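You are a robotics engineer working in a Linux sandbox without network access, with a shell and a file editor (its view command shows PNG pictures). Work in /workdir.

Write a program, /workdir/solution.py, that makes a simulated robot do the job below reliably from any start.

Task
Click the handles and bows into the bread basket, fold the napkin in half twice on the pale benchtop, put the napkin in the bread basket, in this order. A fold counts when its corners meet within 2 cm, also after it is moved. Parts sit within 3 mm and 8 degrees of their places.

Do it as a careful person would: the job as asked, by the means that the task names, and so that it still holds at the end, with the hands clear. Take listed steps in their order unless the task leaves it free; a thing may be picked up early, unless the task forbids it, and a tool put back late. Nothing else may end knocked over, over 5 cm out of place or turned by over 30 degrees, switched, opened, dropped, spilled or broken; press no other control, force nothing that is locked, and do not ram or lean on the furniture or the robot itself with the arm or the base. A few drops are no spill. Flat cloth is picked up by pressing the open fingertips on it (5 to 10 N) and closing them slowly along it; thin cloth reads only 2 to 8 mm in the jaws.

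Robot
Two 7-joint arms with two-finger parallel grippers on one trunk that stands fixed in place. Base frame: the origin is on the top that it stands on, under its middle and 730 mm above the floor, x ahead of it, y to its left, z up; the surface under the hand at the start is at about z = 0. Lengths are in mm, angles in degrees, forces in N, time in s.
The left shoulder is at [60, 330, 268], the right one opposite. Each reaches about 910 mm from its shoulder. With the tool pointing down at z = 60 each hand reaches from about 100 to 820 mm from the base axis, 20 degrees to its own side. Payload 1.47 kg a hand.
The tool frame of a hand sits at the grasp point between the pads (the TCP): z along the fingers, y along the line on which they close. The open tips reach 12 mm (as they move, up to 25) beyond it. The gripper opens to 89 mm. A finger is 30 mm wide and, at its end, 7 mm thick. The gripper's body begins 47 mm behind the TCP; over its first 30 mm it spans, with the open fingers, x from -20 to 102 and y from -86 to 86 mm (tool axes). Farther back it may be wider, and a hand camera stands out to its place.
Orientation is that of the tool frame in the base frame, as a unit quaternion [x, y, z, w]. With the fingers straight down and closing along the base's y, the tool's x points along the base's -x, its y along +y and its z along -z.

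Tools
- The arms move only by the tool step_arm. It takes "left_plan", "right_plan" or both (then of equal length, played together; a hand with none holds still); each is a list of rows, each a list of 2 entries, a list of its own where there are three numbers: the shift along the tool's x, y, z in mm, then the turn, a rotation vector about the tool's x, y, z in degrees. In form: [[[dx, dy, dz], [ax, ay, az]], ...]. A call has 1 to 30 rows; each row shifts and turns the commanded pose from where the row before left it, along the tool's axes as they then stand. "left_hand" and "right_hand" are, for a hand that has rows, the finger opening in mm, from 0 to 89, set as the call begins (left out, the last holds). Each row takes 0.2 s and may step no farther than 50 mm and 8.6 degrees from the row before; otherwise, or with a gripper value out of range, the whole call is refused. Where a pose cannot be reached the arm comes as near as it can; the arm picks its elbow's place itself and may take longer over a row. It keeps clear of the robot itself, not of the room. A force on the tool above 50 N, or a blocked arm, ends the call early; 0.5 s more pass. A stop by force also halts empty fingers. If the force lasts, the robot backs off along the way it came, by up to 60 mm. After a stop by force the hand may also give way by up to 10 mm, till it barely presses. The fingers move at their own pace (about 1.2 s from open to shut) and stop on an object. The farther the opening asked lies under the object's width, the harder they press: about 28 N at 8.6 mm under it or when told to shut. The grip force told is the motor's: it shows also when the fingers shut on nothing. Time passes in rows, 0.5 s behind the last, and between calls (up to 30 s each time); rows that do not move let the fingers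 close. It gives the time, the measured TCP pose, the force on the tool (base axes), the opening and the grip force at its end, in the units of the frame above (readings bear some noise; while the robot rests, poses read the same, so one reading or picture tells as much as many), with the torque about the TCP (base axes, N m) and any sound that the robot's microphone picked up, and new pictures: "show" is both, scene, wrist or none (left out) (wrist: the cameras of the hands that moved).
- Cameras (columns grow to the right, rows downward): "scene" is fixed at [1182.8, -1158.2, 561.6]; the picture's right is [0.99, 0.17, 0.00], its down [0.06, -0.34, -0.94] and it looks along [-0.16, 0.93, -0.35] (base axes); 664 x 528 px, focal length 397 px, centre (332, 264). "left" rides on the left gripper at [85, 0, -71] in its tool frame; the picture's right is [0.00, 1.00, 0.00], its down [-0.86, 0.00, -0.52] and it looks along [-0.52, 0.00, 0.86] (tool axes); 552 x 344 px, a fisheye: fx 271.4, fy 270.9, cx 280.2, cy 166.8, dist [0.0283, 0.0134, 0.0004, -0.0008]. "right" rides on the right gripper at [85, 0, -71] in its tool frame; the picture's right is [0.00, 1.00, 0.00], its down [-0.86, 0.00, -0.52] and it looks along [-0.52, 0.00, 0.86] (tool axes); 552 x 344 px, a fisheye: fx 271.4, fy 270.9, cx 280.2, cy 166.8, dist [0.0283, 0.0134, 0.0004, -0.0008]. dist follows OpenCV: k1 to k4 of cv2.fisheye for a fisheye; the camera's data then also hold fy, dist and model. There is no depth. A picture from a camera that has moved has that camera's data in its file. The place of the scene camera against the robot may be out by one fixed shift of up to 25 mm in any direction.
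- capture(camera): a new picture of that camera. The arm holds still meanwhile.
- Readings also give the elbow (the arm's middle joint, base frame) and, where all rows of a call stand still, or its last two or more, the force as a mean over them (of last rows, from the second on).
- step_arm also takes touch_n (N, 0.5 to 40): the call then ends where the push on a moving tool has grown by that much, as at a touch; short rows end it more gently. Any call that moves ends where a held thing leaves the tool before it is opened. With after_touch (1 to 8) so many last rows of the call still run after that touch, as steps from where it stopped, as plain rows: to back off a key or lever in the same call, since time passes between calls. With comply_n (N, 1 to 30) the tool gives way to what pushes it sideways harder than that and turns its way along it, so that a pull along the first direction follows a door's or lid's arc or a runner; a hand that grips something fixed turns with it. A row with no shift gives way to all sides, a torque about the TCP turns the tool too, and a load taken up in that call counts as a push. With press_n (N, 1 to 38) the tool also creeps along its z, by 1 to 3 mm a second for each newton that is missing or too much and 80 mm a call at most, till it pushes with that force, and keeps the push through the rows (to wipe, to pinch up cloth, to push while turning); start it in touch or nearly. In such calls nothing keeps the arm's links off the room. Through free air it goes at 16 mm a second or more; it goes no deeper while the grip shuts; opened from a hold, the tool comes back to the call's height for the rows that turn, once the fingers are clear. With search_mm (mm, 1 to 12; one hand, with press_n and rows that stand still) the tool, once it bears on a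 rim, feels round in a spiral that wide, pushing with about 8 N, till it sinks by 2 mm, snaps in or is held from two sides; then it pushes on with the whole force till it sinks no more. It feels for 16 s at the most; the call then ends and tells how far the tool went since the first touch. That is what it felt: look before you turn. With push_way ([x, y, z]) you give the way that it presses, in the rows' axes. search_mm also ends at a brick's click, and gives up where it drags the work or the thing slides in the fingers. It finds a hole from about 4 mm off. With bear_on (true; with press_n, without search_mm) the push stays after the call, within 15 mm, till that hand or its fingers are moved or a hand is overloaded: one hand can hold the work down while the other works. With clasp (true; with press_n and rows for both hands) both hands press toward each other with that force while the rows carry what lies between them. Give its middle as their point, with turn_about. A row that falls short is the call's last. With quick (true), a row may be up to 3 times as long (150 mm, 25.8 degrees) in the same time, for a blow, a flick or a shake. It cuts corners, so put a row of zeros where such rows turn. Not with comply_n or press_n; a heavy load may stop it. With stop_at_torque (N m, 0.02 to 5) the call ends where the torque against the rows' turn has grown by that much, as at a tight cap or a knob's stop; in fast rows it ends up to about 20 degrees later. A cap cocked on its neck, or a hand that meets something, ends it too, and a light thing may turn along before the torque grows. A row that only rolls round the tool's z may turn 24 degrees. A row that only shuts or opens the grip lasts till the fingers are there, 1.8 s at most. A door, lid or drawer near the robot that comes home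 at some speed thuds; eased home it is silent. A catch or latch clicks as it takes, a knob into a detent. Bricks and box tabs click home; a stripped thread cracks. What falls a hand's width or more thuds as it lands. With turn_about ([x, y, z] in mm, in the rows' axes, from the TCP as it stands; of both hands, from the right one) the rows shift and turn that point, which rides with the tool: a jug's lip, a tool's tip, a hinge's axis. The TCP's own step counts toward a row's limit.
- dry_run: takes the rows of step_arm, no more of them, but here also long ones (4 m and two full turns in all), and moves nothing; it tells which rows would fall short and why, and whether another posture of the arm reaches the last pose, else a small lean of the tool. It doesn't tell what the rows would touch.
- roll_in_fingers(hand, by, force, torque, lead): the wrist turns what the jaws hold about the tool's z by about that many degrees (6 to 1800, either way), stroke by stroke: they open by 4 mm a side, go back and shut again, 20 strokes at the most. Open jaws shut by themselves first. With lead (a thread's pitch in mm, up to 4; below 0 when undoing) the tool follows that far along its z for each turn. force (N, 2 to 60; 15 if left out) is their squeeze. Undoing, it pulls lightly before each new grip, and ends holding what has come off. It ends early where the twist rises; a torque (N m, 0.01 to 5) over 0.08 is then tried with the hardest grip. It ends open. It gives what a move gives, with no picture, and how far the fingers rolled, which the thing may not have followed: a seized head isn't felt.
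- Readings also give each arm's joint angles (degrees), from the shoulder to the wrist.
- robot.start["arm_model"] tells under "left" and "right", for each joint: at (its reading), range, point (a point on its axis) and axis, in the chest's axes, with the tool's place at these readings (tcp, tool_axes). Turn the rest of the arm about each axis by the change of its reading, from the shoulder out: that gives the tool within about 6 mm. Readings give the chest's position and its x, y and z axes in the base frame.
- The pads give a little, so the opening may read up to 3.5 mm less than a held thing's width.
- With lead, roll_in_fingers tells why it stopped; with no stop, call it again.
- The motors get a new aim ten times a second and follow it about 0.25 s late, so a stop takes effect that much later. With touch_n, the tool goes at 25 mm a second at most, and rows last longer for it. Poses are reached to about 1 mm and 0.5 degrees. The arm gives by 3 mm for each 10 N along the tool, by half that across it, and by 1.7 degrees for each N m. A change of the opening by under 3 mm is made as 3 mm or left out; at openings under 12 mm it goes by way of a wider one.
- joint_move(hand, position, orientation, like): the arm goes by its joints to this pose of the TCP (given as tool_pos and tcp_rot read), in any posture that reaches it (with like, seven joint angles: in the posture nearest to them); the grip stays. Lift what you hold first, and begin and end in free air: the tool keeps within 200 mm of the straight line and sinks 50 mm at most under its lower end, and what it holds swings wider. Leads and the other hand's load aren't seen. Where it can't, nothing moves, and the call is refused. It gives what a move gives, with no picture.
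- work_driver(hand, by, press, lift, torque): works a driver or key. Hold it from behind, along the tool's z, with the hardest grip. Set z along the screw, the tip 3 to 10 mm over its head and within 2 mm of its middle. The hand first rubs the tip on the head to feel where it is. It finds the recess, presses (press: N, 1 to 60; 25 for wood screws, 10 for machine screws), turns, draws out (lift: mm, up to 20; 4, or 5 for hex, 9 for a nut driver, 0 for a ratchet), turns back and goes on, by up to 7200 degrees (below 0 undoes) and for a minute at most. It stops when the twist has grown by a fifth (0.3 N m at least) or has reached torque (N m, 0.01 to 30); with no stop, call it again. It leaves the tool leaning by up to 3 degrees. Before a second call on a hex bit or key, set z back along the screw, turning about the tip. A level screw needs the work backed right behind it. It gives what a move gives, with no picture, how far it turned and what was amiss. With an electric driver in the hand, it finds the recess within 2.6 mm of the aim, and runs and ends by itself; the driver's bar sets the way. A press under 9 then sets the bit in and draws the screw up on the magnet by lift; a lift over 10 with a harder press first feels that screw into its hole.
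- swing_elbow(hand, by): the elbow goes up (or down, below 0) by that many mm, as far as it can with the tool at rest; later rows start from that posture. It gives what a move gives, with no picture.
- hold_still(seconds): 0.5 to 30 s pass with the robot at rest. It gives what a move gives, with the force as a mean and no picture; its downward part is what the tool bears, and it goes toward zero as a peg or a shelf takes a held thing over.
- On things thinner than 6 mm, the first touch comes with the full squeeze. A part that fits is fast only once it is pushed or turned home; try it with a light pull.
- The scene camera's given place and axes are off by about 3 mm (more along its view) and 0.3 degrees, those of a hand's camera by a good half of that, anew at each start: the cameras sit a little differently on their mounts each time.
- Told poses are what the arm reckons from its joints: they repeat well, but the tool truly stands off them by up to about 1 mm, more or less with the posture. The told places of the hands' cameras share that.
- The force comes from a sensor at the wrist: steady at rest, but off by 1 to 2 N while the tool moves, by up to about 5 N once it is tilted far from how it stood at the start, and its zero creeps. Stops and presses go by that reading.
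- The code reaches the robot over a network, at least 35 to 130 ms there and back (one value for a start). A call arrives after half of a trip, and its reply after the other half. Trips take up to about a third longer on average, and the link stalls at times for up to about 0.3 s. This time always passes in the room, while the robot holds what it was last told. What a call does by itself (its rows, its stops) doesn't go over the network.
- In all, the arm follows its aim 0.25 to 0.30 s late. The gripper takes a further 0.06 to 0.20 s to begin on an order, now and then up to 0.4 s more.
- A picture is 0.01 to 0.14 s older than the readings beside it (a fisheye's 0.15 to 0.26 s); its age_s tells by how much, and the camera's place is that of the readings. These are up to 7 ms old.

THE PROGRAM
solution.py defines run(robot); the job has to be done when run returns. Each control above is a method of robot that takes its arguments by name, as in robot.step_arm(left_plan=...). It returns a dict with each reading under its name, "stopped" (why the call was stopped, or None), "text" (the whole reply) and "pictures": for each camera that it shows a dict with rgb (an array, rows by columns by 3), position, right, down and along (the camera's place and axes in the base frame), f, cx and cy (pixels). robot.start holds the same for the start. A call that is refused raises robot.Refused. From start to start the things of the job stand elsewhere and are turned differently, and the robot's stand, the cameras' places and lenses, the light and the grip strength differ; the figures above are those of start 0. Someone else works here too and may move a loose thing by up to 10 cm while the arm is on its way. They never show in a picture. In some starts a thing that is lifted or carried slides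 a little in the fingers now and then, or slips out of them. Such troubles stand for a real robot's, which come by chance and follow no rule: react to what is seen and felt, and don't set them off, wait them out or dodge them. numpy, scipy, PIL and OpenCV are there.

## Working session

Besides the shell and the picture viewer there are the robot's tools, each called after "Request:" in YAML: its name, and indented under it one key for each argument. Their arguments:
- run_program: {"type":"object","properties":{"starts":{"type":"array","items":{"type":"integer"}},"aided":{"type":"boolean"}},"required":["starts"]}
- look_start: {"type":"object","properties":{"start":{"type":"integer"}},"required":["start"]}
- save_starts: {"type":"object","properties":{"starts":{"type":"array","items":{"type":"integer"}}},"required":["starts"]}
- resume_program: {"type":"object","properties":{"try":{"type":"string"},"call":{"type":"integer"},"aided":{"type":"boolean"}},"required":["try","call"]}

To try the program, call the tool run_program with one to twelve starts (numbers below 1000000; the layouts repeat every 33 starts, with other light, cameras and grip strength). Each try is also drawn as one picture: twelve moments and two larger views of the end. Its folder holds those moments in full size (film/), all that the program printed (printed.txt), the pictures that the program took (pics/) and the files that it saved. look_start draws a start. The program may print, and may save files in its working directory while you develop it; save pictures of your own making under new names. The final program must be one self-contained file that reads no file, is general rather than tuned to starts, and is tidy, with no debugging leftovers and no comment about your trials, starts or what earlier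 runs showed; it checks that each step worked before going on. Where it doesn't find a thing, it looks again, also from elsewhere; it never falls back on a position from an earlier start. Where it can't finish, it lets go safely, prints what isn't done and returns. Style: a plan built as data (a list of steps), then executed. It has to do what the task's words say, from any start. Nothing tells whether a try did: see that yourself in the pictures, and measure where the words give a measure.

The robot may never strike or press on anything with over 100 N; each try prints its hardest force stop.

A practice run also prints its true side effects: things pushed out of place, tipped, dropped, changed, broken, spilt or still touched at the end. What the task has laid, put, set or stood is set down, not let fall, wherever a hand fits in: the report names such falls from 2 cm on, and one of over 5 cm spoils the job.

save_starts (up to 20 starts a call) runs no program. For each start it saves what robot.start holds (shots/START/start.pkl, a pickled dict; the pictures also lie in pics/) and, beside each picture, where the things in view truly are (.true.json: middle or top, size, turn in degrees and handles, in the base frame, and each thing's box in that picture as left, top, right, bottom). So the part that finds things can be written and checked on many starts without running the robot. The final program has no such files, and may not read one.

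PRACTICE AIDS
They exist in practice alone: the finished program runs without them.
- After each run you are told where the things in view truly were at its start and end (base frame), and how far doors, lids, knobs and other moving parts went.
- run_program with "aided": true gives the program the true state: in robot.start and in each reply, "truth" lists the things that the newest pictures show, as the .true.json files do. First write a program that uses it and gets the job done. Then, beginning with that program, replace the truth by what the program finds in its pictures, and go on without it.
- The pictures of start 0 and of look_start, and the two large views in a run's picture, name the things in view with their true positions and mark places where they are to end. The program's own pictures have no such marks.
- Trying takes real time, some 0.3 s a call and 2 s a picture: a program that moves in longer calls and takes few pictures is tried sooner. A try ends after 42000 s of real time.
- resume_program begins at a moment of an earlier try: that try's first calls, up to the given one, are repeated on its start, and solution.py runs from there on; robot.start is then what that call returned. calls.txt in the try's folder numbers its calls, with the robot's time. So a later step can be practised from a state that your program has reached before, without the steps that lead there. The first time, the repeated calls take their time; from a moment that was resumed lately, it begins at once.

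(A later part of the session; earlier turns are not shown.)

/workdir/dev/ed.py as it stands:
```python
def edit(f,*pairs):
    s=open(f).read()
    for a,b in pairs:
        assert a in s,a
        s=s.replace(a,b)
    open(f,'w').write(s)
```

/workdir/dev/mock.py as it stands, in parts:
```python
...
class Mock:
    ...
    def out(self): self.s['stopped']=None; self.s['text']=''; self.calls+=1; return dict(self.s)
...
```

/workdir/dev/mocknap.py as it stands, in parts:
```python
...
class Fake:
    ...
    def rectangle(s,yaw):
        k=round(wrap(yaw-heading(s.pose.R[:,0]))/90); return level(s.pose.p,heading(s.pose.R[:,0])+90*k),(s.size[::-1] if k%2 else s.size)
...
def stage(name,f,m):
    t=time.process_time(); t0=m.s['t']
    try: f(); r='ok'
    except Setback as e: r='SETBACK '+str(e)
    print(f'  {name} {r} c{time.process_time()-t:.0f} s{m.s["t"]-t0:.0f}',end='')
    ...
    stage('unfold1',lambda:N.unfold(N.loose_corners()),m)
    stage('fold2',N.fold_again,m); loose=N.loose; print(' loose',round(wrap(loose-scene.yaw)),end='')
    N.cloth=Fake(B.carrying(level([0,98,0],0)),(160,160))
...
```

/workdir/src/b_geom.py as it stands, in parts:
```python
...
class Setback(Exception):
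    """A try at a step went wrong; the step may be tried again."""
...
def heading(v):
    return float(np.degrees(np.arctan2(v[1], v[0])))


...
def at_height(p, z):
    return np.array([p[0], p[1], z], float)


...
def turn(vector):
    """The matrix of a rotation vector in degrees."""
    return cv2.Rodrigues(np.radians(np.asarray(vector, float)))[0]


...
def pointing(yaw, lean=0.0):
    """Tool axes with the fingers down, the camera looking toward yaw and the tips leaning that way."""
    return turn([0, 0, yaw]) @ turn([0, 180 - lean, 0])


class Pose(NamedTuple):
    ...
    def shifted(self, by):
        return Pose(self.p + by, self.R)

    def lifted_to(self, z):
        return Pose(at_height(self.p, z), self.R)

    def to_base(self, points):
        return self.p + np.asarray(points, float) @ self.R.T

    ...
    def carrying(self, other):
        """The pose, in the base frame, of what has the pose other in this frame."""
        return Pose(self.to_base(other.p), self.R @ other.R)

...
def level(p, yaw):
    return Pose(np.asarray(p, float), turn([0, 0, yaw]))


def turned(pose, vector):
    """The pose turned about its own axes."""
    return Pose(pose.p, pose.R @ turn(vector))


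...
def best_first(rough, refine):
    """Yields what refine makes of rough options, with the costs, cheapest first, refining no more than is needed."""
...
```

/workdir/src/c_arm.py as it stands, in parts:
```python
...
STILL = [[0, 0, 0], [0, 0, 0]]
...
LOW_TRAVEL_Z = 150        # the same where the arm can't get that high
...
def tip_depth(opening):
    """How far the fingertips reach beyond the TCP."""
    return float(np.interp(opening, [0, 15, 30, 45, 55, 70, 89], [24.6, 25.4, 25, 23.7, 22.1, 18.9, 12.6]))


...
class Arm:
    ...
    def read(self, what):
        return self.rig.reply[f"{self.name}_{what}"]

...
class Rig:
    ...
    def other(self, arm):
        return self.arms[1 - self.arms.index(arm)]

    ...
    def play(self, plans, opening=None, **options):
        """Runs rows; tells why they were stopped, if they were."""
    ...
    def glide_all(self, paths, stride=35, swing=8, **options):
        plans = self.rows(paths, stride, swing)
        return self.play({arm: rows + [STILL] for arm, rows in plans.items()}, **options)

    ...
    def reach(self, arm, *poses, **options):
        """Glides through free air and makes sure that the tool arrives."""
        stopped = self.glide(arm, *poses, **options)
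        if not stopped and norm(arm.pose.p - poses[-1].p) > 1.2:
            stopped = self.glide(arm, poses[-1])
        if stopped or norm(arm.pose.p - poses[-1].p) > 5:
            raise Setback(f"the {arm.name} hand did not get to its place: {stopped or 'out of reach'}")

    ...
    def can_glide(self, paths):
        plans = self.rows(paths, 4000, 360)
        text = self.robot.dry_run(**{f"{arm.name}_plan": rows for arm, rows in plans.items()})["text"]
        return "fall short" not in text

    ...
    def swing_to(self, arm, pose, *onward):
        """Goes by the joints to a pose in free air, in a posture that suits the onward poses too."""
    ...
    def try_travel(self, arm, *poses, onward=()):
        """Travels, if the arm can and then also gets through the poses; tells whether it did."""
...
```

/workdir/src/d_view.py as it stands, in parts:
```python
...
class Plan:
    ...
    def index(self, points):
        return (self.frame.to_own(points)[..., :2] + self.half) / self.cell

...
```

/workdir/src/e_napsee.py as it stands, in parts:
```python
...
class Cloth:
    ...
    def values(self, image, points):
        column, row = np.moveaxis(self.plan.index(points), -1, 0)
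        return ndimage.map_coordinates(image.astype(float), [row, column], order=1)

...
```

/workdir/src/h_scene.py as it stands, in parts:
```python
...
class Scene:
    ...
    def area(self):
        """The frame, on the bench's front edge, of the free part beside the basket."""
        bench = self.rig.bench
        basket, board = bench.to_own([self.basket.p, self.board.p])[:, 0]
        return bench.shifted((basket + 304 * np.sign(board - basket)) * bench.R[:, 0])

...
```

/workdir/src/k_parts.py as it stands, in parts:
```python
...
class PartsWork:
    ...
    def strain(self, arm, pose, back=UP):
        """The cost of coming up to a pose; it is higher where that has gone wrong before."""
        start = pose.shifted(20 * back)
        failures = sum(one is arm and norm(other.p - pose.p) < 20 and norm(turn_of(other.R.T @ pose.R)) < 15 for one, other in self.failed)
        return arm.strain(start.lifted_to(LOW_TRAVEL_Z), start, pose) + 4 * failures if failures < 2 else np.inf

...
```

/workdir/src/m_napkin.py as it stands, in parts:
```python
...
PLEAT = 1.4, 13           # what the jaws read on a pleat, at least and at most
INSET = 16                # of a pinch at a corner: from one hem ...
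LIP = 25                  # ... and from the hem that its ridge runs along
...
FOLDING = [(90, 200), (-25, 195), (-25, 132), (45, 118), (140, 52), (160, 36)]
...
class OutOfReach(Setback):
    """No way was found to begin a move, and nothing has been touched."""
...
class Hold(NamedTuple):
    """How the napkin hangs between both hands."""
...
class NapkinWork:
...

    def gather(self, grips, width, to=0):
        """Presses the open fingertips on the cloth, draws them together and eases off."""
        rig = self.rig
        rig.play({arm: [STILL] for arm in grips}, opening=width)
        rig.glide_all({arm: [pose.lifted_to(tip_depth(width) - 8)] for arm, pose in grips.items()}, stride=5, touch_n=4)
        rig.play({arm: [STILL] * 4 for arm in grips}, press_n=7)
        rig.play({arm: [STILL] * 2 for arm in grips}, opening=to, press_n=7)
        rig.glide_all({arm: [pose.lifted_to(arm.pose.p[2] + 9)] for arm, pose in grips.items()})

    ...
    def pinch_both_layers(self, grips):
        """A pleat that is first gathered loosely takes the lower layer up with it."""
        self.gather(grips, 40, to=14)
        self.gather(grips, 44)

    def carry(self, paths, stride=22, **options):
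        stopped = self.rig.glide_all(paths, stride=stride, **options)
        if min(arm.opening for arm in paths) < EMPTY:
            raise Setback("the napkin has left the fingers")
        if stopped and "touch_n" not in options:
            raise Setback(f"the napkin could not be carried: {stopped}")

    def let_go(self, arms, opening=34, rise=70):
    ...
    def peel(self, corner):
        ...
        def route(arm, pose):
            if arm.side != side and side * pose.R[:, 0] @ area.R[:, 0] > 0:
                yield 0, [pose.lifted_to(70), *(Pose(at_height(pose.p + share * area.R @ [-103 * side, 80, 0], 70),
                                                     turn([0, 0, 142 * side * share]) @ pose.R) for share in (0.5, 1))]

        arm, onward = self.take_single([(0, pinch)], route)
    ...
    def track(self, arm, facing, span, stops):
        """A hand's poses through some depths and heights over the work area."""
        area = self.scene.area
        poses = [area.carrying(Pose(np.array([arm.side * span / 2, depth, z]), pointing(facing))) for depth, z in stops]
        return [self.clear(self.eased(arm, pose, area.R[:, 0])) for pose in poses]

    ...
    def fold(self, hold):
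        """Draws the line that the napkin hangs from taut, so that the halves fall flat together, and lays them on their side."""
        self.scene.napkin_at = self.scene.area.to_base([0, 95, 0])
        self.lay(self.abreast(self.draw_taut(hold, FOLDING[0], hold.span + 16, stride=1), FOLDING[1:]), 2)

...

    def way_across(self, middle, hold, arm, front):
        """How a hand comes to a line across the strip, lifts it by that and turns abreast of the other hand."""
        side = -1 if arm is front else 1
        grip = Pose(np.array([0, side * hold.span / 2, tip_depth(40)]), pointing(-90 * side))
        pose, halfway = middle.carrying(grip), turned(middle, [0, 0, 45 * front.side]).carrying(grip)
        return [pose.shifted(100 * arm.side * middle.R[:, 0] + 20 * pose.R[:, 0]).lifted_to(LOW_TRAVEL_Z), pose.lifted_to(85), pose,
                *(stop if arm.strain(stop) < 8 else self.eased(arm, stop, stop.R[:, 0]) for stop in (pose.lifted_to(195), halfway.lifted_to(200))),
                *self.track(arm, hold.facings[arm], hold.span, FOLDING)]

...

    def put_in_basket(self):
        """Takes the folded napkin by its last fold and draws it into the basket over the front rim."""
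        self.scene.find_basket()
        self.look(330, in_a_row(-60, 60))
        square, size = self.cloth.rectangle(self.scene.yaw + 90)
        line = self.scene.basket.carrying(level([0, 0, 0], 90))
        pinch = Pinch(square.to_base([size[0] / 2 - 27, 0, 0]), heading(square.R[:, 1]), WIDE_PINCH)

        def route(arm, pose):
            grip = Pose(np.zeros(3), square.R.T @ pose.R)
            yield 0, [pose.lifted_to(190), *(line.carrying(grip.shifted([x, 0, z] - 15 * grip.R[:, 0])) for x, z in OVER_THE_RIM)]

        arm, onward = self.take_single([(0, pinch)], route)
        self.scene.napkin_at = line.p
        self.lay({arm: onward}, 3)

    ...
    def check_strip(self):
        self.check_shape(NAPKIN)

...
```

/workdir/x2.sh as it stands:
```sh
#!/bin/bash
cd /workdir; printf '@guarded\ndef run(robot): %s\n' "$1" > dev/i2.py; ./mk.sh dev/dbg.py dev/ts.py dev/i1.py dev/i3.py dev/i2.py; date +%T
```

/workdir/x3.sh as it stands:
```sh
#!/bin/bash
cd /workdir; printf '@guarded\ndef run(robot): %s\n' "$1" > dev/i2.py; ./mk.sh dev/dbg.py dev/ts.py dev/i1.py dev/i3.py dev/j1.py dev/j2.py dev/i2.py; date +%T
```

Request:
run_program:
  starts: [4]
  aided: true

```text
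start 4: the program ran to its end; ended at 30 s after 25 calls; force stops 0; side effects: none; picture: runs/120_start4/film.png
truly, at the start (base frame, mm): rope handle middle [410.0, -567.0, 44.0], turned 91.0 degrees; rope handle middle [409.0, -517.0, 44.0], turned 91.0 degrees; twine bow middle [339.0, -362.0, 17.0], turned -45.0 degrees; twine bow middle [473.0, -417.0, 19.0], turned -103.0 degrees; twine bow middle [445.0, -322.0, 19.0], turned -47.0 degrees; napkin middle [241.0, -151.0, 15.0], its own corners [[370.0, -219.0, 1.0], [311.0, -204.0, 1.0], [131.0, -47.0, 1.0], [212.0, -187.0, 7.0]], 24% lying open; pale benchtop top [170.0, -120.0, 0.0], turned 90.0 degrees; bread basket top [355.0, 190.0, 5.0], turned 90.0 degrees; handle board middle [408.0, -457.0, 11.0], turned 91.0 degrees; bread basket middle [355.0, 190.0, 23.0], turned 90.0 degrees
truly, at the end (base frame, mm): rope handle middle [410.0, -567.0, 44.0], turned 91.0 degrees; rope handle middle [409.0, -517.0, 44.0], turned 91.0 degrees; twine bow middle [339.0, -362.0, 17.0], turned -45.0 degrees; twine bow middle [473.0, -417.0, 19.0], turned -103.0 degrees; twine bow middle [445.0, -322.0, 19.0], turned -47.0 degrees; napkin middle [241.0, -151.0, 15.0], its own corners [[370.0, -219.0, 1.0], [311.0, -204.0, 1.0], [131.0, -47.0, 1.0], [212.0, -187.0, 7.0]], 24% lying open; pale benchtop top [170.0, -120.0, 0.0], turned 90.0 degrees; bread basket top [355.0, 190.0, 5.0], turned 90.0 degrees; bread basket middle [355.0, 190.0, 23.0], turned 90.0 degrees; handle board middle [408.0, -457.0, 11.0], turned 91.0 degrees
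lean [-0. -0. -1.] cam [ 1.  0. -0.]
150 True; 140 True; 134 True; 128 True; 120 True; 110 True; span [162.2  -0.4  -0.2] stopped in row 22 (right hand): the force on the tool changed by as much as was asked (hand on the other arm); the commanded pose now lies on the row's line, as far along as the tool got ["stopped in row 22 (right hand): the force on the tool changed by as much as was asked (hand on the other arm); the commanded pose now lies on the row's line, as far along as the tool got"] [-0.2 -0.5 -0.1] [-0.1  0.9  0.1]
lean [-0.1 -0.  -1. ] cam [1. 0. 0.]
150 True; 140 True; 134 True; 128 True; 120 True; 110 True; span [146.1  -0.4   2.7] stopped in row 30 (right hand): the force on the tool changed by as much as was asked (hand on the other arm); the commanded pose now lies on the row's line, as far along as the tool got ["stopped in row 30 (right hand): the force on the tool changed by as much as was asked (hand on the other arm); the commanded pose now lies on the row's line, as far along as the tool got"] [0.3 0.  0.1] [0.  0.  0.2]
```

```bash
cd /workdir && python3 - <<'E'
import glob,re,numpy as np
for d in sorted(glob.glob('runs/11[689]_*')):
    L=open(d+'/log.txt').read().split('\n')
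    for i,l in enumerate(L):
        if 'pinch 40 [(' in l and l.count("('")==2:
            prev=[x for x in L[:i] if 'NAP t' in x][-1]; out=[]
            g=lambda x: max(eval(re.search(r' d(\[.*?\])',x)[1])) if ' d[' in x else -1
            pd=sorted(eval(re.search(r' d(\[.*?\])',prev)[1]))[:2]
            for x in L[i+1:i+9]:
                if 'pinch 44' in x: out.append(str([(m[0],int(m[1]),float(m[2])) for m in re.findall(r"\('(.)', '\S+', '\[-?\d+,(-?\d+)\]', ([\d.]+)\)",x)]).replace(' ','').replace("'",''))
                if 'lead' in x: out.append(x.strip())
                if 'hanging' in x and '[[' in x:
                    c=np.array(eval(re.search(r'(\[\[.*?\]\])',x)[1])); out.append(f'hang z{c[:,2].tolist()} u{(c[:,0]-c[:,0].min()).tolist()} v{(c[:,1]-c[:,1].min()).tolist()}'.replace(', ',','))
                if 'landed' in x and '[[' in x:
                    c=np.array(eval(re.search(r'(\[\[.*?\]\])',x)[1])); out.append(f'land u{(c[:,0]-c[:,0].min()).tolist()} v{(c[:,1]-c[:,1].min()).tolist()}'.replace(', ',','))
                if 'NAP t' in x: out.append(f'end {g(x)}'); break
            print(d[5:].replace('_start','/'),pd,*out)
E
```

```text
116/101 [15, 46] [(l,45,9.2),(r,182,3.1)] hang z[1,33,18,32] u[35,54,19,0] v[75,0,20,95] land u[0,78,40,49] v[73,0,27,107] end 111
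116/104 [5, 6] [(l,40,3.2),(r,178,3.6)] hang z[22,21,31,36] u[29,13,0,0] v[2,11,4,0] land u[7,3,0,7] v[3,5,5,0] end 17
116/106 [2, 6] [(l,44,2.9)] lead 3.2 hang z[6,40,41,26] u[7,1,0,8] v[21,2,0,19] land u[0,31,29,29] v[24,1,0,16] end 37
116/142 [9, 46] [(l,52,9.6)] lead 2.6 hang z[12,1,32,27] u[82,75,25,0] v[95,82,9,0] land u[0,12,33,58] v[87,90,0,10] end 96
116/149 [4, 5] [(l,49,4.0),(r,185,3.2)] hang z[20,18,18,22] u[5,6,16,0] v[6,7,1,0] land u[1,5,9,0] v[4,4,0,1] end 10
118/162 [4, 7] [(l,30,3.2),(r,167,2.8)] hang z[18,7,6,19] u[9,6,0,3] v[0,19,20,10] land u[17,27,19,0] v[0,17,15,2] end 31
119/112 [9, 11] [(l,30,8.8),(r,166,3.6)] hang z[1,1,18,34] u[0,4,30,24] v[72,82,4,0] land u[0,37,46,53] v[99,90,3,0] end 116
119/113 [4, 4] [(l,29,10.1),(r,166,3.1)] hang z[7,17,1,1] u[0,19,21,20] v[5,0,58,57] land u[9,26,0,5] v[3,0,46,60] end 64
119/116 [6, 13] [(l,33,3.2),(r,168,3.2)] hang z[8,21,22,27] u[13,11,0,22] v[10,4,0,2] land u[0,6,2,24] v[10,3,3,0] end 26
119/117 [6, 26] [(l,28,3.7),(r,164,3.2)] hang z[18,27,18,32] u[16,0,6,5] v[6,27,9,0] land u[11,18,0,5] v[2,19,3,0] end 25
119/119 [3, 16] [(l,28,8.8),(r,164,2.4)] hang z[34,1,1,23] u[0,12,42,34] v[0,59,84,0] land u[24,0,8,33] v[8,62,74,0] end 77
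119/122 [7, 22] [(l,24,3.3),(r,160,2.2)] hang z[18,5,23,22] u[11,0,9,7] v[5,38,3,0] land u[26,0,14,10] v[2,43,1,0] end 48
119/125 [2, 3] [(l,31,2.8),(r,165,2.8)] hang z[23,8,7,20] u[14,7,6,0] v[0,17,19,5] land u[32,12,0,10] v[0,17,17,9] end 37
119/129 [2, 4] [(l,29,3.1),(r,166,2.7)] hang z[6,5,19,21] u[1,0,4,0] v[11,13,0,1] land u[0,5,28,10] v[12,16,0,4]
119/132 [6, 21] [(l,30,2.3),(r,165,3.3)] hang z[11,28,23,21] u[4,0,4,6] v[2,0,3,23] land u[23,0,22,21] v[10,0,11,33] end 39
119/132 [4, 17] [(l,26,3.3),(r,162,2.6)] hang z[36,23,1,41] u[5,26,0,7] v[0,10,34,12] land u[36,83,0,44] v[0,19,36,15] end 85
119/136 [9, 10] [(l,30,3.2),(r,166,3.9)] hang z[8,21,18,27] u[15,14,23,0] v[14,7,2,0] land u[0,19,26,12] v[22,10,0,12] end 34
119/136 [1, 4] [(l,30,3.9),(r,165,3.7)] hang z[20,20,21,25] u[17,17,15,0] v[1,1,5,0] land u[35,32,2,0] v[0,5,2,2] end 36
```

```bash
cd /workdir && cat dev/j2.py | head -70; ls -d runs/11[1-5]*; for r in 112 113 114; do echo == $r; cat runs/${r}_*/log.txt runs/${r}_*/printed.txt 2>/dev/null | cut -c1-190 | head -34; done
```

```text
def nose_plan(N,f,width=153,inset=8):
    rig=N.rig; ways=[]
    for sense in (1,-1):
        g=heading(f.R[:,1])+(0 if sense>0 else 180)
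        P={a:Pose(f.to_base([0,width/2+sense*a.side*(width/2-inset),24]),pointing(g+90+90*a.side)) for a in rig.arms}
        out={a:P[a].shifted(20*a.side*way(g)+100*a.side*f.R[:,0]).lifted_to(150) for a in P}
        ways.append((rig.strain({a:[out[a],P[a].lifted_to(100),P[a],P[a].lifted_to(130)] for a in P}),P,out,rig.arms[sense>0]))
    return cheapest(ways)[0][1:]
def press_shut(rig,P,arms,w,to,F):
    rig.play({a:[STILL] for a in arms},opening=w)
    rig.glide_all({a:[P[a].lifted_to(tip_depth(w)+6)] for a in arms},stride=10)
    rig.play({a:[STILL]*5 for a in arms},press_n=F); rig.play({a:[STILL]*2 for a in arms},opening=to,press_n=F)
def up(rig,P,arms,z): rig.glide_all({a:[P[a].lifted_to(z)] for a in arms},stride=12)
def v_both(rig,P,A,B,w1=40,o1=14,w2=44,F=7):
    press_shut(rig,P,[A,B],w1,o1,F); up(rig,P,[A,B],36); press_shut(rig,P,[A,B],w2,0,F)
def v_lead(rig,P,A,B,w1=40,o1=14,w2=44,F=7,z=44):
    press_shut(rig,P,[A,B],w1,o1,F); rig.wait(B,1,opening=0,press_n=F); rig.glide_all({A:[P[A].lifted_to(36)],B:[P[B].lifted_to(z)]},stride=8); press_shut(rig,P,[A],w2,0,F)
def v_tent(rig,P,A,B,wb=40,z=60,w2=56,F=7):
    press_shut(rig,P,[B],wb,0,F); up(rig,P,[B],z); press_shut(rig,P,[A],w2,0,F)
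def stretch(N,f,F=4):
    rig=N.rig; c=strip_truth(rig,rig.arms[0]); q=f.to_own(c); o=np.argsort(q[:,0]); ends={1:q[o[2:]].mean(0),-1:q[o[:2]].mean(0)}
    mid=(ends[1][0]+ends[-1][0])/2
    at=lambda a,x,y,z: Pose(f.to_base([x,y,z]),a.pose.R)
    x0={a:a.side*max(a.side*(ends[a.side][0]-mid)-22,80)+mid for a in rig.arms}
    rig.glide_all({a:[at(a,x0[a],f.to_own(a.pose.p)[1],90),at(a,x0[a],ends[a.side][1]+77,70),at(a,x0[a],ends[a.side][1]+77,33)] for a in rig.arms},opening=0,stride=30)
    rig.play({a:[STILL]*5 for a in rig.arms},press_n=F)
    rig.glide_all({a:[at(a,a.side*(165-a.side*(ends[a.side][0]-x0[a])),77,a.pose.p[2])] for a in rig.arms},stride=12,press_n=F)
    rig.glide_all({a:[a.pose.lifted_to(90)] for a in rig.arms})
def trial_loop(N,specs,lift=115):
    rig=N.rig; L,R=rig.arms; globals().update(QUIET=True)
    c=strip_truth(rig,L); f0,o=strip_frame(rig,c,N.scene.yaw); P,out,A=nose_plan(N,f0); B=rig.other(A)
    rig.travel(A,out[A],P[A]); rig.swing_to(B,out[B],P[B]); R0={a:f0.R.T@P[a].R for a in P}; Y={a:f0.to_own(P[a].p)[1] for a in P}
    for fn,kw,du in specs:
        c=strip_truth(rig,A); f,o=strip_frame(rig,c,N.scene.yaw)
        bottom=[min(p,key=lambda i:c[i,2]) for p in (o[:2],o[2:])]
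        if not hasattr(N,'order'): N.order=np.array([[i for i in o[:2] if i!=bottom[0]][0],bottom[0],[i for i in o[2:] if i!=bottom[1]][0],bottom[1]])
        o=N.order
        def rel(k):
            q=f.to_own(k); return str(np.r_[q[o[0],0]-q[o[1],0],q[o[1],1]-q[o[0],1],q[o[3],:2]-q[o[2],:2],q[o[2],0]-q[o[0],0],q[o[2],0]+q[o[0],0]].round().astype(int).tolist()).replace(' ','')
        P={a:Pose(f.to_base([du,Y[a],24]),f.R@R0[a]) for a in P}
        rig.glide_all({a:[Pose(at_height(P[a].p+a.side*70*f.R[:,0],90),P[a].R),P[a].lifted_to(70),P[a].lifted_to(42)] for a in P},opening=40)
        fn(rig,P,A,B,**kw); up(rig,P,[A,B],40); reads=A.opening,B.opening; c1=strip_truth(rig,A)
        up(rig,P,[A,B],lift); c2=strip_truth(rig,A); keep(rig,'tent',o=A.opening,c=(c,c1,c2),order=o,fn=fn.__name__,kw=kw,du=du,reads=reads,P=tuple(P[A]),f=tuple(f),after=(A.opening,B.opening))
        print(f'T {"".join(map(str,o))} {fn.__name__[2:]} {list(kw.values())} du{du:.0f} {rel(c)} {reads} {rel(c1)} L{rel(c2)} t{rig.reply["t"]:.0f}'.replace(', ',','))
        up(rig,P,[A,B],50); N.let_go([A,B],rise=40); stretch(N,f0)
def trials2(robot,specs,bench=(520,230,90)):
    rig,scene=rescene(robot,bench=bench); trial_loop(NapkinWork(scene),specs)
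runs/111_start17
runs/112_start17
runs/113_start17
runs/114_start17
runs/115_start17
== 112
ok True
stage    [[-149,3,6],[144,2,2],[144,3,1],[-146,7,3]] max 293 13.2 13.5
stage    [[-133,7,7],[128,5,2],[128,6,1],[-131,12,3]] max 261 2.7 3.6
lifted   [[-14,5,40],[0,2,43],[3,12,29],[-9,28,28]] max 32 2.7 3.6
== 113
ok True
stage    [[-130,-5,6],[134,-4,2],[135,-2,1],[-127,0,3]] max 265 5.1 2.7
lifted   [[-12,-4,38],[1,-8,41],[8,15,16],[-7,0,39]] max 35 5.1 2.7
== 114
T 0312 lead [] du-2 [-5,5,0,1,316,-3] (3.3,3.3) [-1,5,3,0,256,-7] L[-2,4,5,2,150,-3] t244
T 0312 tent [] du0 [-5,4,0,3,311,-3] (9.6,2.1) [-2,3,3,2,246,10] L[0,7,6,6,139,17] t278
T 0312 both [] du0 [-4,7,2,7,308,-3] (2.1,2.7) [1,8,5,2,251,-5] L[0,8,5,2,134,-3] t318
T 0312 lead [] du1 [0,8,1,4,305,-1] (2.7,2.7) [2,8,1,2,248,-4] L[1,8,2,3,134,-13] t359
```

```bash
cd /workdir && grep -n "FOLDING_AGAIN\|LANDING_GAIN" dev/old_napkin8.py | head -3; sed -n '/^def drawn_along/,/^$/p' dev/old_napkin8.py; grep -h -B1 -A3 "pinch 44" runs/119_start136/log.txt runs/119_start129/log.txt | cut -c1-150; grep -o "F=[0-9]*\|'F':[0-9]*" dev/i[123].py dev/j[123].py dev/h[1-8].py dev/k1.py x2.sh x3.sh 2>/dev/null | sort | uniq -c; grep -h "F=1[0-9]\|F=2[0-9]\|'F':1[0-9]" runs/0[5-7]*/solution.py runs/1[01]*_start17/solution.py | sort | uniq -c | cut -c1-200 | head
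```

```text
16:FOLDING_AGAIN = [(-110, 195), (-110, 175), (-60, 150), (0, 110), (70, 52), (100, 38)]
18:LANDING_GAIN = 3          # by which the upper half comes to reach past the lower one as they bend on to the bench
382:                grip = Pose(np.array([-LANDING_GAIN / 2, side * span / 2, tip_depth(40)]), pointing(-90 * side))
def drawn_along(line, grip, stops):
    """The poses, at some stops along the x axis of a frame, of a hand that has a pose in that frame."""
    return [line.carrying(grip.shifted([x, 0, 0]).lifted_to(z)) for x, z in stops]

   pinch 40 [('l', 'c3:150', '[11,30]', 14.0), ('r', 'c3:208', '[8,166]', 14.0)]
   pinch 44 [('l', 'c3:150', '[11,30]', 3.2), ('r', 'c3:208', '[8,166]', 3.9)]
   hanging t1171 n131 [[-107,28,8],[-108,21,21],[-99,16,18],[-122,14,27]] d[15,18,28,11,17,25]
   landed t1176 n132 [[-29,31,2],[-10,19,2],[-3,9,1],[-17,21,6]] d[22,34,16,12,8,19]
   let go [('l', 3.2, 0), ('r', 3.9, 0)]
--
   pinch 40 [('l', 'c3:152', '[1,30]', 13.1), ('r', 'c3:208', '[1,165]', 13.1)]
   pinch 44 [('l', 'c3:152', '[1,30]', 3.9), ('r', 'c3:208', '[1,165]', 3.7)]
   hanging t1788 n193 [[-149,18,20],[-149,18,20],[-151,22,21],[-166,17,25]] d[0,5,18,5,18,16]
   landed t1792 n194 [[-30,19,1],[-33,24,1],[-63,21,1],[-65,21,5]] d[6,33,35,30,32,4]
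   let go [('l', 3.9, 0), ('r', 3.7, 0)]
--
   pinch 40 [('l', 'c1:156', '[35,29]', 13.2), ('r', 'c0:211', '[34,166]', 12.8)]
   pinch 44 [('l', 'c1:156', '[35,29]', 3.1), ('r', 'c0:211', '[34,166]', 2.7)]
   hanging t1988 n199 [[-79,33,6],[-80,35,5],[-76,22,19],[-80,23,21]] d[2,17,18,20,20,5]
   landed t1993 n200 [[-6,29,2],[-1,33,1],[22,17,1],[4,21,1]] d[6,30,13,28,13,18]
   let go [('l', 3.1, 0), ('r', 2.7, 0)]
      1 dev/h5.py:F=
      2 dev/h6.py:F=
      1 dev/h7.py:F=
      1 dev/i3.py:F=7
      1 dev/i3.py:F=8
      1 dev/i3.py:F=9
      2 dev/j1.py:F=7
      1 dev/j2.py:F=4
      3 dev/j2.py:F=7
      1 def run(robot): globals().update(QUIET=True); fold5(robot,[(38,13),(38,13)],F=10,up=1,du=-3,dv=-12)
      1 def run(robot): globals().update(QUIET=True); fold5(robot,[(38,13),(38,13)],F=10,up=1,du=1)
```

```bash
cd /workdir && python3 - <<'E'
s=open('src/m_napkin.py').read()
a=s.index('    def way_across'); b=s.index('    def put_in_basket')
s=s[:a]+'''    def way_across(self, middle, span, front, wring):
        """How both hands come to a line across the strip, lift it by that and turn abreast; with the hold that they then have.

        The hand behind turns by the wring less than the line does, for its wrist may not get round."""
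        paths, facings = {}, {arm: 90 + 90 * arm.side - front.side * wring * (arm is not front) for arm in self.rig.arms}
        hold = Hold(facings, span - wring / 6)
        for arm, side in ((front, -1), (self.rig.other(front), 1)):
            pose = middle.carrying(Pose(np.array([0, side * span / 2, tip_depth(40)]), pointing(-90 * side)))
            halfway = Pose(turned(middle, [0, 0, 45 * front.side]).to_base([0, side * hold.span / 2, 200]),
                           turn([0, 0, front.side * (45 - wring / 2 * (side > 0))]) @ pose.R)
            paths[arm] = [pose.shifted(100 * arm.side * middle.R[:, 0] + 20 * pose.R[:, 0]).lifted_to(LOW_TRAVEL_Z), pose.lifted_to(85), pose,
                          pose.lifted_to(195), halfway, *self.track(arm, facings[arm], hold.span, FOLDING)]
        return paths, hold

    def stand_across(self, middle, span):
        """Brings both hands to either side of a line across the strip; gives the one in front, a way on for both and their hold."""
        rig = self.rig

        def ways(option):
            paths, hold = self.way_across(middle, span, *option)
            return [(rig.strain(paths), (option[0], paths, hold))]

        options = [(wring / 15, (front, wring)) for front in rig.arms for wring in (0, 30, 45, 60, 75, 90)]
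        for _, (front, paths, hold) in itertools.islice(best_first(options, ways), 6):
            with contextlib.suppress(Setback):
                if rig.try_travel(front, paths[front][0], onward=paths[front]):
                    rig.reach(front, paths[front][0])
                    rig.swing_to(rig.other(front), *paths[rig.other(front)])
                    if rig.can_glide(paths):
                        return front, paths, hold
        raise OutOfReach("the two hands do not get at the strip")

    def smooth(self, middle):
        """Presses the shut fingers on the strip to both sides of a pleat and draws that out."""
        rig = self.rig

        def poses(aside, z):
            return {arm: [Pose(middle.to_base([arm.side * aside, 0, z or arm.pose.p[2]]), arm.pose.R)] for arm in rig.arms}

        rig.glide_all({arm: [arm.pose.shifted(92 * arm.side * middle.R[:, 0])] + pose for arm, pose in poses(92, 45).items()}, opening=0)
        rig.glide_all(poses(92, tip_depth(0) - 8), stride=5, touch_n=4)
        rig.play({arm: [STILL] * 4 for arm in rig.arms}, press_n=4)
        rig.glide_all(poses(144, None), stride=10, press_n=4)
        rig.glide_all(poses(144, LOW_TRAVEL_Z))

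    def fold_again(self):
        """The same across the middle of the strip, once the hand at the hems feels both layers."""
        rig = self.rig
        for _ in range(5):
            strip, size = self.cloth.rectangle(self.scene.yaw)
            hems, crease = (self.cloth.halfway(strip.to_base([0, side * (size[1] / 2 - 25), 0]), heading(strip.R[:, 0])) for side in (-1, 1))
            middle = level(at_height((hems + crease) / 2, 0), heading(crease - hems) - 90)
            front, paths, hold = self.stand_across(middle, size[1] - 23)
            rig.glide_all({arm: [path[1], path[2].lifted_to(45)] for arm, path in paths.items()}, opening=40)
            self.pinch_both_layers({arm: path[2] for arm, path in paths.items()})
            if self.has_both_layers(front):
                break
            self.let_go(rig.arms, rise=45)
            self.smooth(middle)
            self.check_strip()
        else:
            raise Setback("the fingers did not get hold of both layers")
        self.carry({arm: path[3:6] for arm, path in paths.items()}, stride=15)
        self.loose = self.scene.yaw - 90 + 45 * front.side
        self.fold(hold)
        rig.glide_all({arm: [arm.pose.shifted(60 * arm.side * self.scene.area.R[:, 0]).lifted_to(LOW_TRAVEL_Z)] for arm in paths})

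    def has_both_layers(self, front):
        return NESTED[0] <= front.opening < NESTED[1] and self.rig.other(front).opening < NESTED[1]

'''+s[b:]
open('src/m_napkin.py','w').write(s)
exec(open('/workdir/dev/ed.py').read())
edit('src/m_napkin.py',
("INSET = 16 ","NESTED = 3.5, 6           # the same on two pleats, one right inside the other\nINSET = 16 "),
("def gather(self, grips, width, to=0):","def gather(self, grips, width, to=0, push=7):"),
("[STILL] * 4 for arm in grips}, press_n=7)","[STILL] * 4 for arm in grips}, press_n=push)"),
("opening=to, press_n=7)","opening=to, press_n=push)"),
('''            if arm.side != side and side * pose.R[:, 0] @ area.R[:, 0] > 0:
                yield 0, [pose.lifted_to(70), *(Pose(at_height(pose.p + share * area.R @ [-103 * side, 80, 0], 70),
                                                     turn([0, 0, 142 * side * share]) @ pose.R) for share in (0.5, 1))]
''','''            for twist in (142, 100, 60) if arm.side != side else ():
                yield -twist / 20, [pose.lifted_to(70), *(Pose(at_height(pose.p + share * area.R @ [-103 * side, 80, 0], 70),
                                                               turn([0, 0, twist * side * share]) @ pose.R) for share in (0.5, 1))]
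'''))
edit('dev/mocknap.py',("    stage('fold2',N.fold_again,m);","""    sa=N.stand_across; N.stand_across=lambda *a:(r:=sa(*a),print(' [front',r[0].name,list(r[2].facings.values()),'%.1f'%rig.strain(r[1]),end=']'))[0]
    tries=iter((0,1)); N.has_both_layers=lambda f:next(tries); N.check_strip=lambda:None
    stage('fold2',N.fold_again,m);"""))
E
sed -n '/^def best_first/,/^def /p' src/b_geom.py; timeout 580 python3 dev/mocknap.py 0 4 14 17 18 20
```

```text
def best_first(rough, refine):
    """Yields what refine makes of rough options, with the costs, cheapest first, refining no more than is needed."""
    rough, ready = cheapest(rough), []
    while rough or ready:
        if rough and (not ready or rough[0][0] + 2 < ready[0][0]):
            cost, option = rough.pop(0)
            ready = cheapest(ready + [(cost + more, refined) for more, refined in refine(option)])
        else:
            yield ready.pop(0)


layout 0 [hold 274 [0, 0]]  hem ok c0 s40 [hold 262 [0, 0]]  fold1 ok c0 s42 [hold 284 [0, 0]]  unfold1 ok c0 s42 [front left [180, 0] 5.7] [front left [180, 0] 5.7]  fold2 ok c1 s70 loose -45  unfold2 ok c0 s20  basket ok c0 s28['right']  dangle ok c1 s28
layout 4 [hold 274 [0, -180]]  hem ok c0 s40 [hold 262 [0, -180]]  fold1 ok c0 s42 [hold 284 [0, -180]]  unfold1 ok c0 s42 [front right [240, 0] 5.0] [front right [240, 0] 5.0]  fold2 ok c1 s70 loose -135  unfold2 ok c0 s20  basket ok c0 s31['right']  dangle ok c1 s28
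layout 14 [hold 274 [0, 0]]  hem ok c0 s40 [hold 262 [0, 0]]  fold1 ok c0 s42 [hold 284 [0, 0]]  unfold1 ok c0 s42 [front right [225, 0] 8.7] [front right [225, 0] 8.7]  fold2 ok c2 s70 loose -135 [hold 130 [-90, 0]]  unfold2 ok c1 s44  basket ok c0 s32['left']  dangle ok c2 s29
layout 17 [hold 274 [-180, -180]]  hem ok c0 s40 [hold 262 [0, -180]]  fold1 ok c0 s42 [hold 284 [-180, -180]]  unfold1 ok c0 s42 [front left [180, -45] 8.5] [front left [180, -45] 8.5]  fold2 ok c1 s70 loose -45  unfold2 SETBACK no hand can take the napkin where it lies c0 s0  basket ok c0 s29['left']  dangle ok c1 s29
layout 18 [hold 274 [0, -180]]  hem ok c0 s40 [hold 262 [0, -180]]  fold1 ok c0 s42 [hold 284 [0, -180]]  unfold1 ok c0 s42 [front right [225, 0] 7.1] [front right [225, 0] 7.1]  fold2 ok c2 s70 loose -135  unfold2 ok c0 s20  basket ok c0 s31['right']  dangle ok c1 s28
layout 20 [hold 274 [0, -180]]  hem ok c0 s40 [hold 262 [0, -180]]  fold1 ok c0 s42 [hold 284 [0, -180]]  unfold1 ok c0 s42 [front right [240, 0] 5.0] [front right [240, 0] 5.0]  fold2 ok c1 s70 loose -135  unfold2 ok c0 s20  basket ok c0 s31['right']  dangle ok c1 s28
```

```bash
cd /workdir && ls && wc -l src/*.py && cat mk.sh && cat src/x_steps.py src/z_run.py
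```

```text
__pycache__
cam.py
dev
last.sh
lp.sh
mk.sh
mont.py
nl.sh
pics
pio.py
runs
sh.sh
shots
solution.py
src
start0
sum.sh
tab.py
v
x2.sh
x3.sh
    14 src/a_head.py
   113 src/b_geom.py
   419 src/c_arm.py
   105 src/d_view.py
   164 src/e_napsee.py
    86 src/f_things.py
   138 src/g_bow.py
   227 src/h_scene.py
   420 src/k_parts.py
   621 src/m_napkin.py
    45 src/x_steps.py
     8 src/z_run.py
  2360 total
#!/bin/bash
cd /workdir; cat src/[a-y]_*.py "$@" > solution.py; python3 -m py_compile solution.py
python3 dev/undef.py
# ---------------------------------------------------------------- the plan

class Step(NamedTuple):
    goal: str
    work: Callable        # does the step
    check: Callable       # raises Setback if the result isn't right
    recover: Callable     # frees the hands after a setback
    tries: int
    back: int = 0         # how many steps to go back after a setback


def make_plan(scene, parts, napkin):
    return [
        Step("find the things on the bench", scene.survey, scene.check_found, parts.let_go, tries=3),
        *[Step(f"click in the {seat.name}", functools.partial(parts.click_in, seat),
               functools.partial(parts.check_clicked, seat), parts.recover, tries=16) for seat in SEATS],
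        Step("spread the napkin", napkin.spread, napkin.check_spread, napkin.put_down, tries=12),
        Step("fold the napkin in half", napkin.fold_once, napkin.check_strip, napkin.put_down, tries=6, back=1),
        Step("fold it in half again", napkin.fold_again, napkin.check_square, napkin.put_down, tries=5, back=2),
        Step("lay it in the basket", napkin.put_in_basket, napkin.check_in_basket, napkin.put_down, tries=3, back=3),
    ]


def execute(rig, plan):
    """Works through the steps; gives those that remain undone."""
    index, setbacks = 0, [0] * len(plan)
    while index < len(plan):
        step = plan[index]
        rig.begin_try(again=setbacks[index] > 0)
        try:
            step.work()
            step.check()
            print(f"done: {step.goal}")
            index += 1
        except Setback as setback:
            print(f"setback ({step.goal}): {setback}")
            with contextlib.suppress(Setback):
                step.recover()
            setbacks[index] += 1
            if setbacks[index] >= step.tries:
                break
            index -= step.back
    return plan[index:]


def run(robot):
    scene = Scene(Rig(robot))
    parts, napkin = PartsWork(scene), NapkinWork(scene)
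    undone = execute(scene.rig, make_plan(scene, parts, napkin))
    if undone:
        with contextlib.suppress(Setback):
            parts.let_go()
        print("not done: " + "; ".join(step.goal for step in undone))
```

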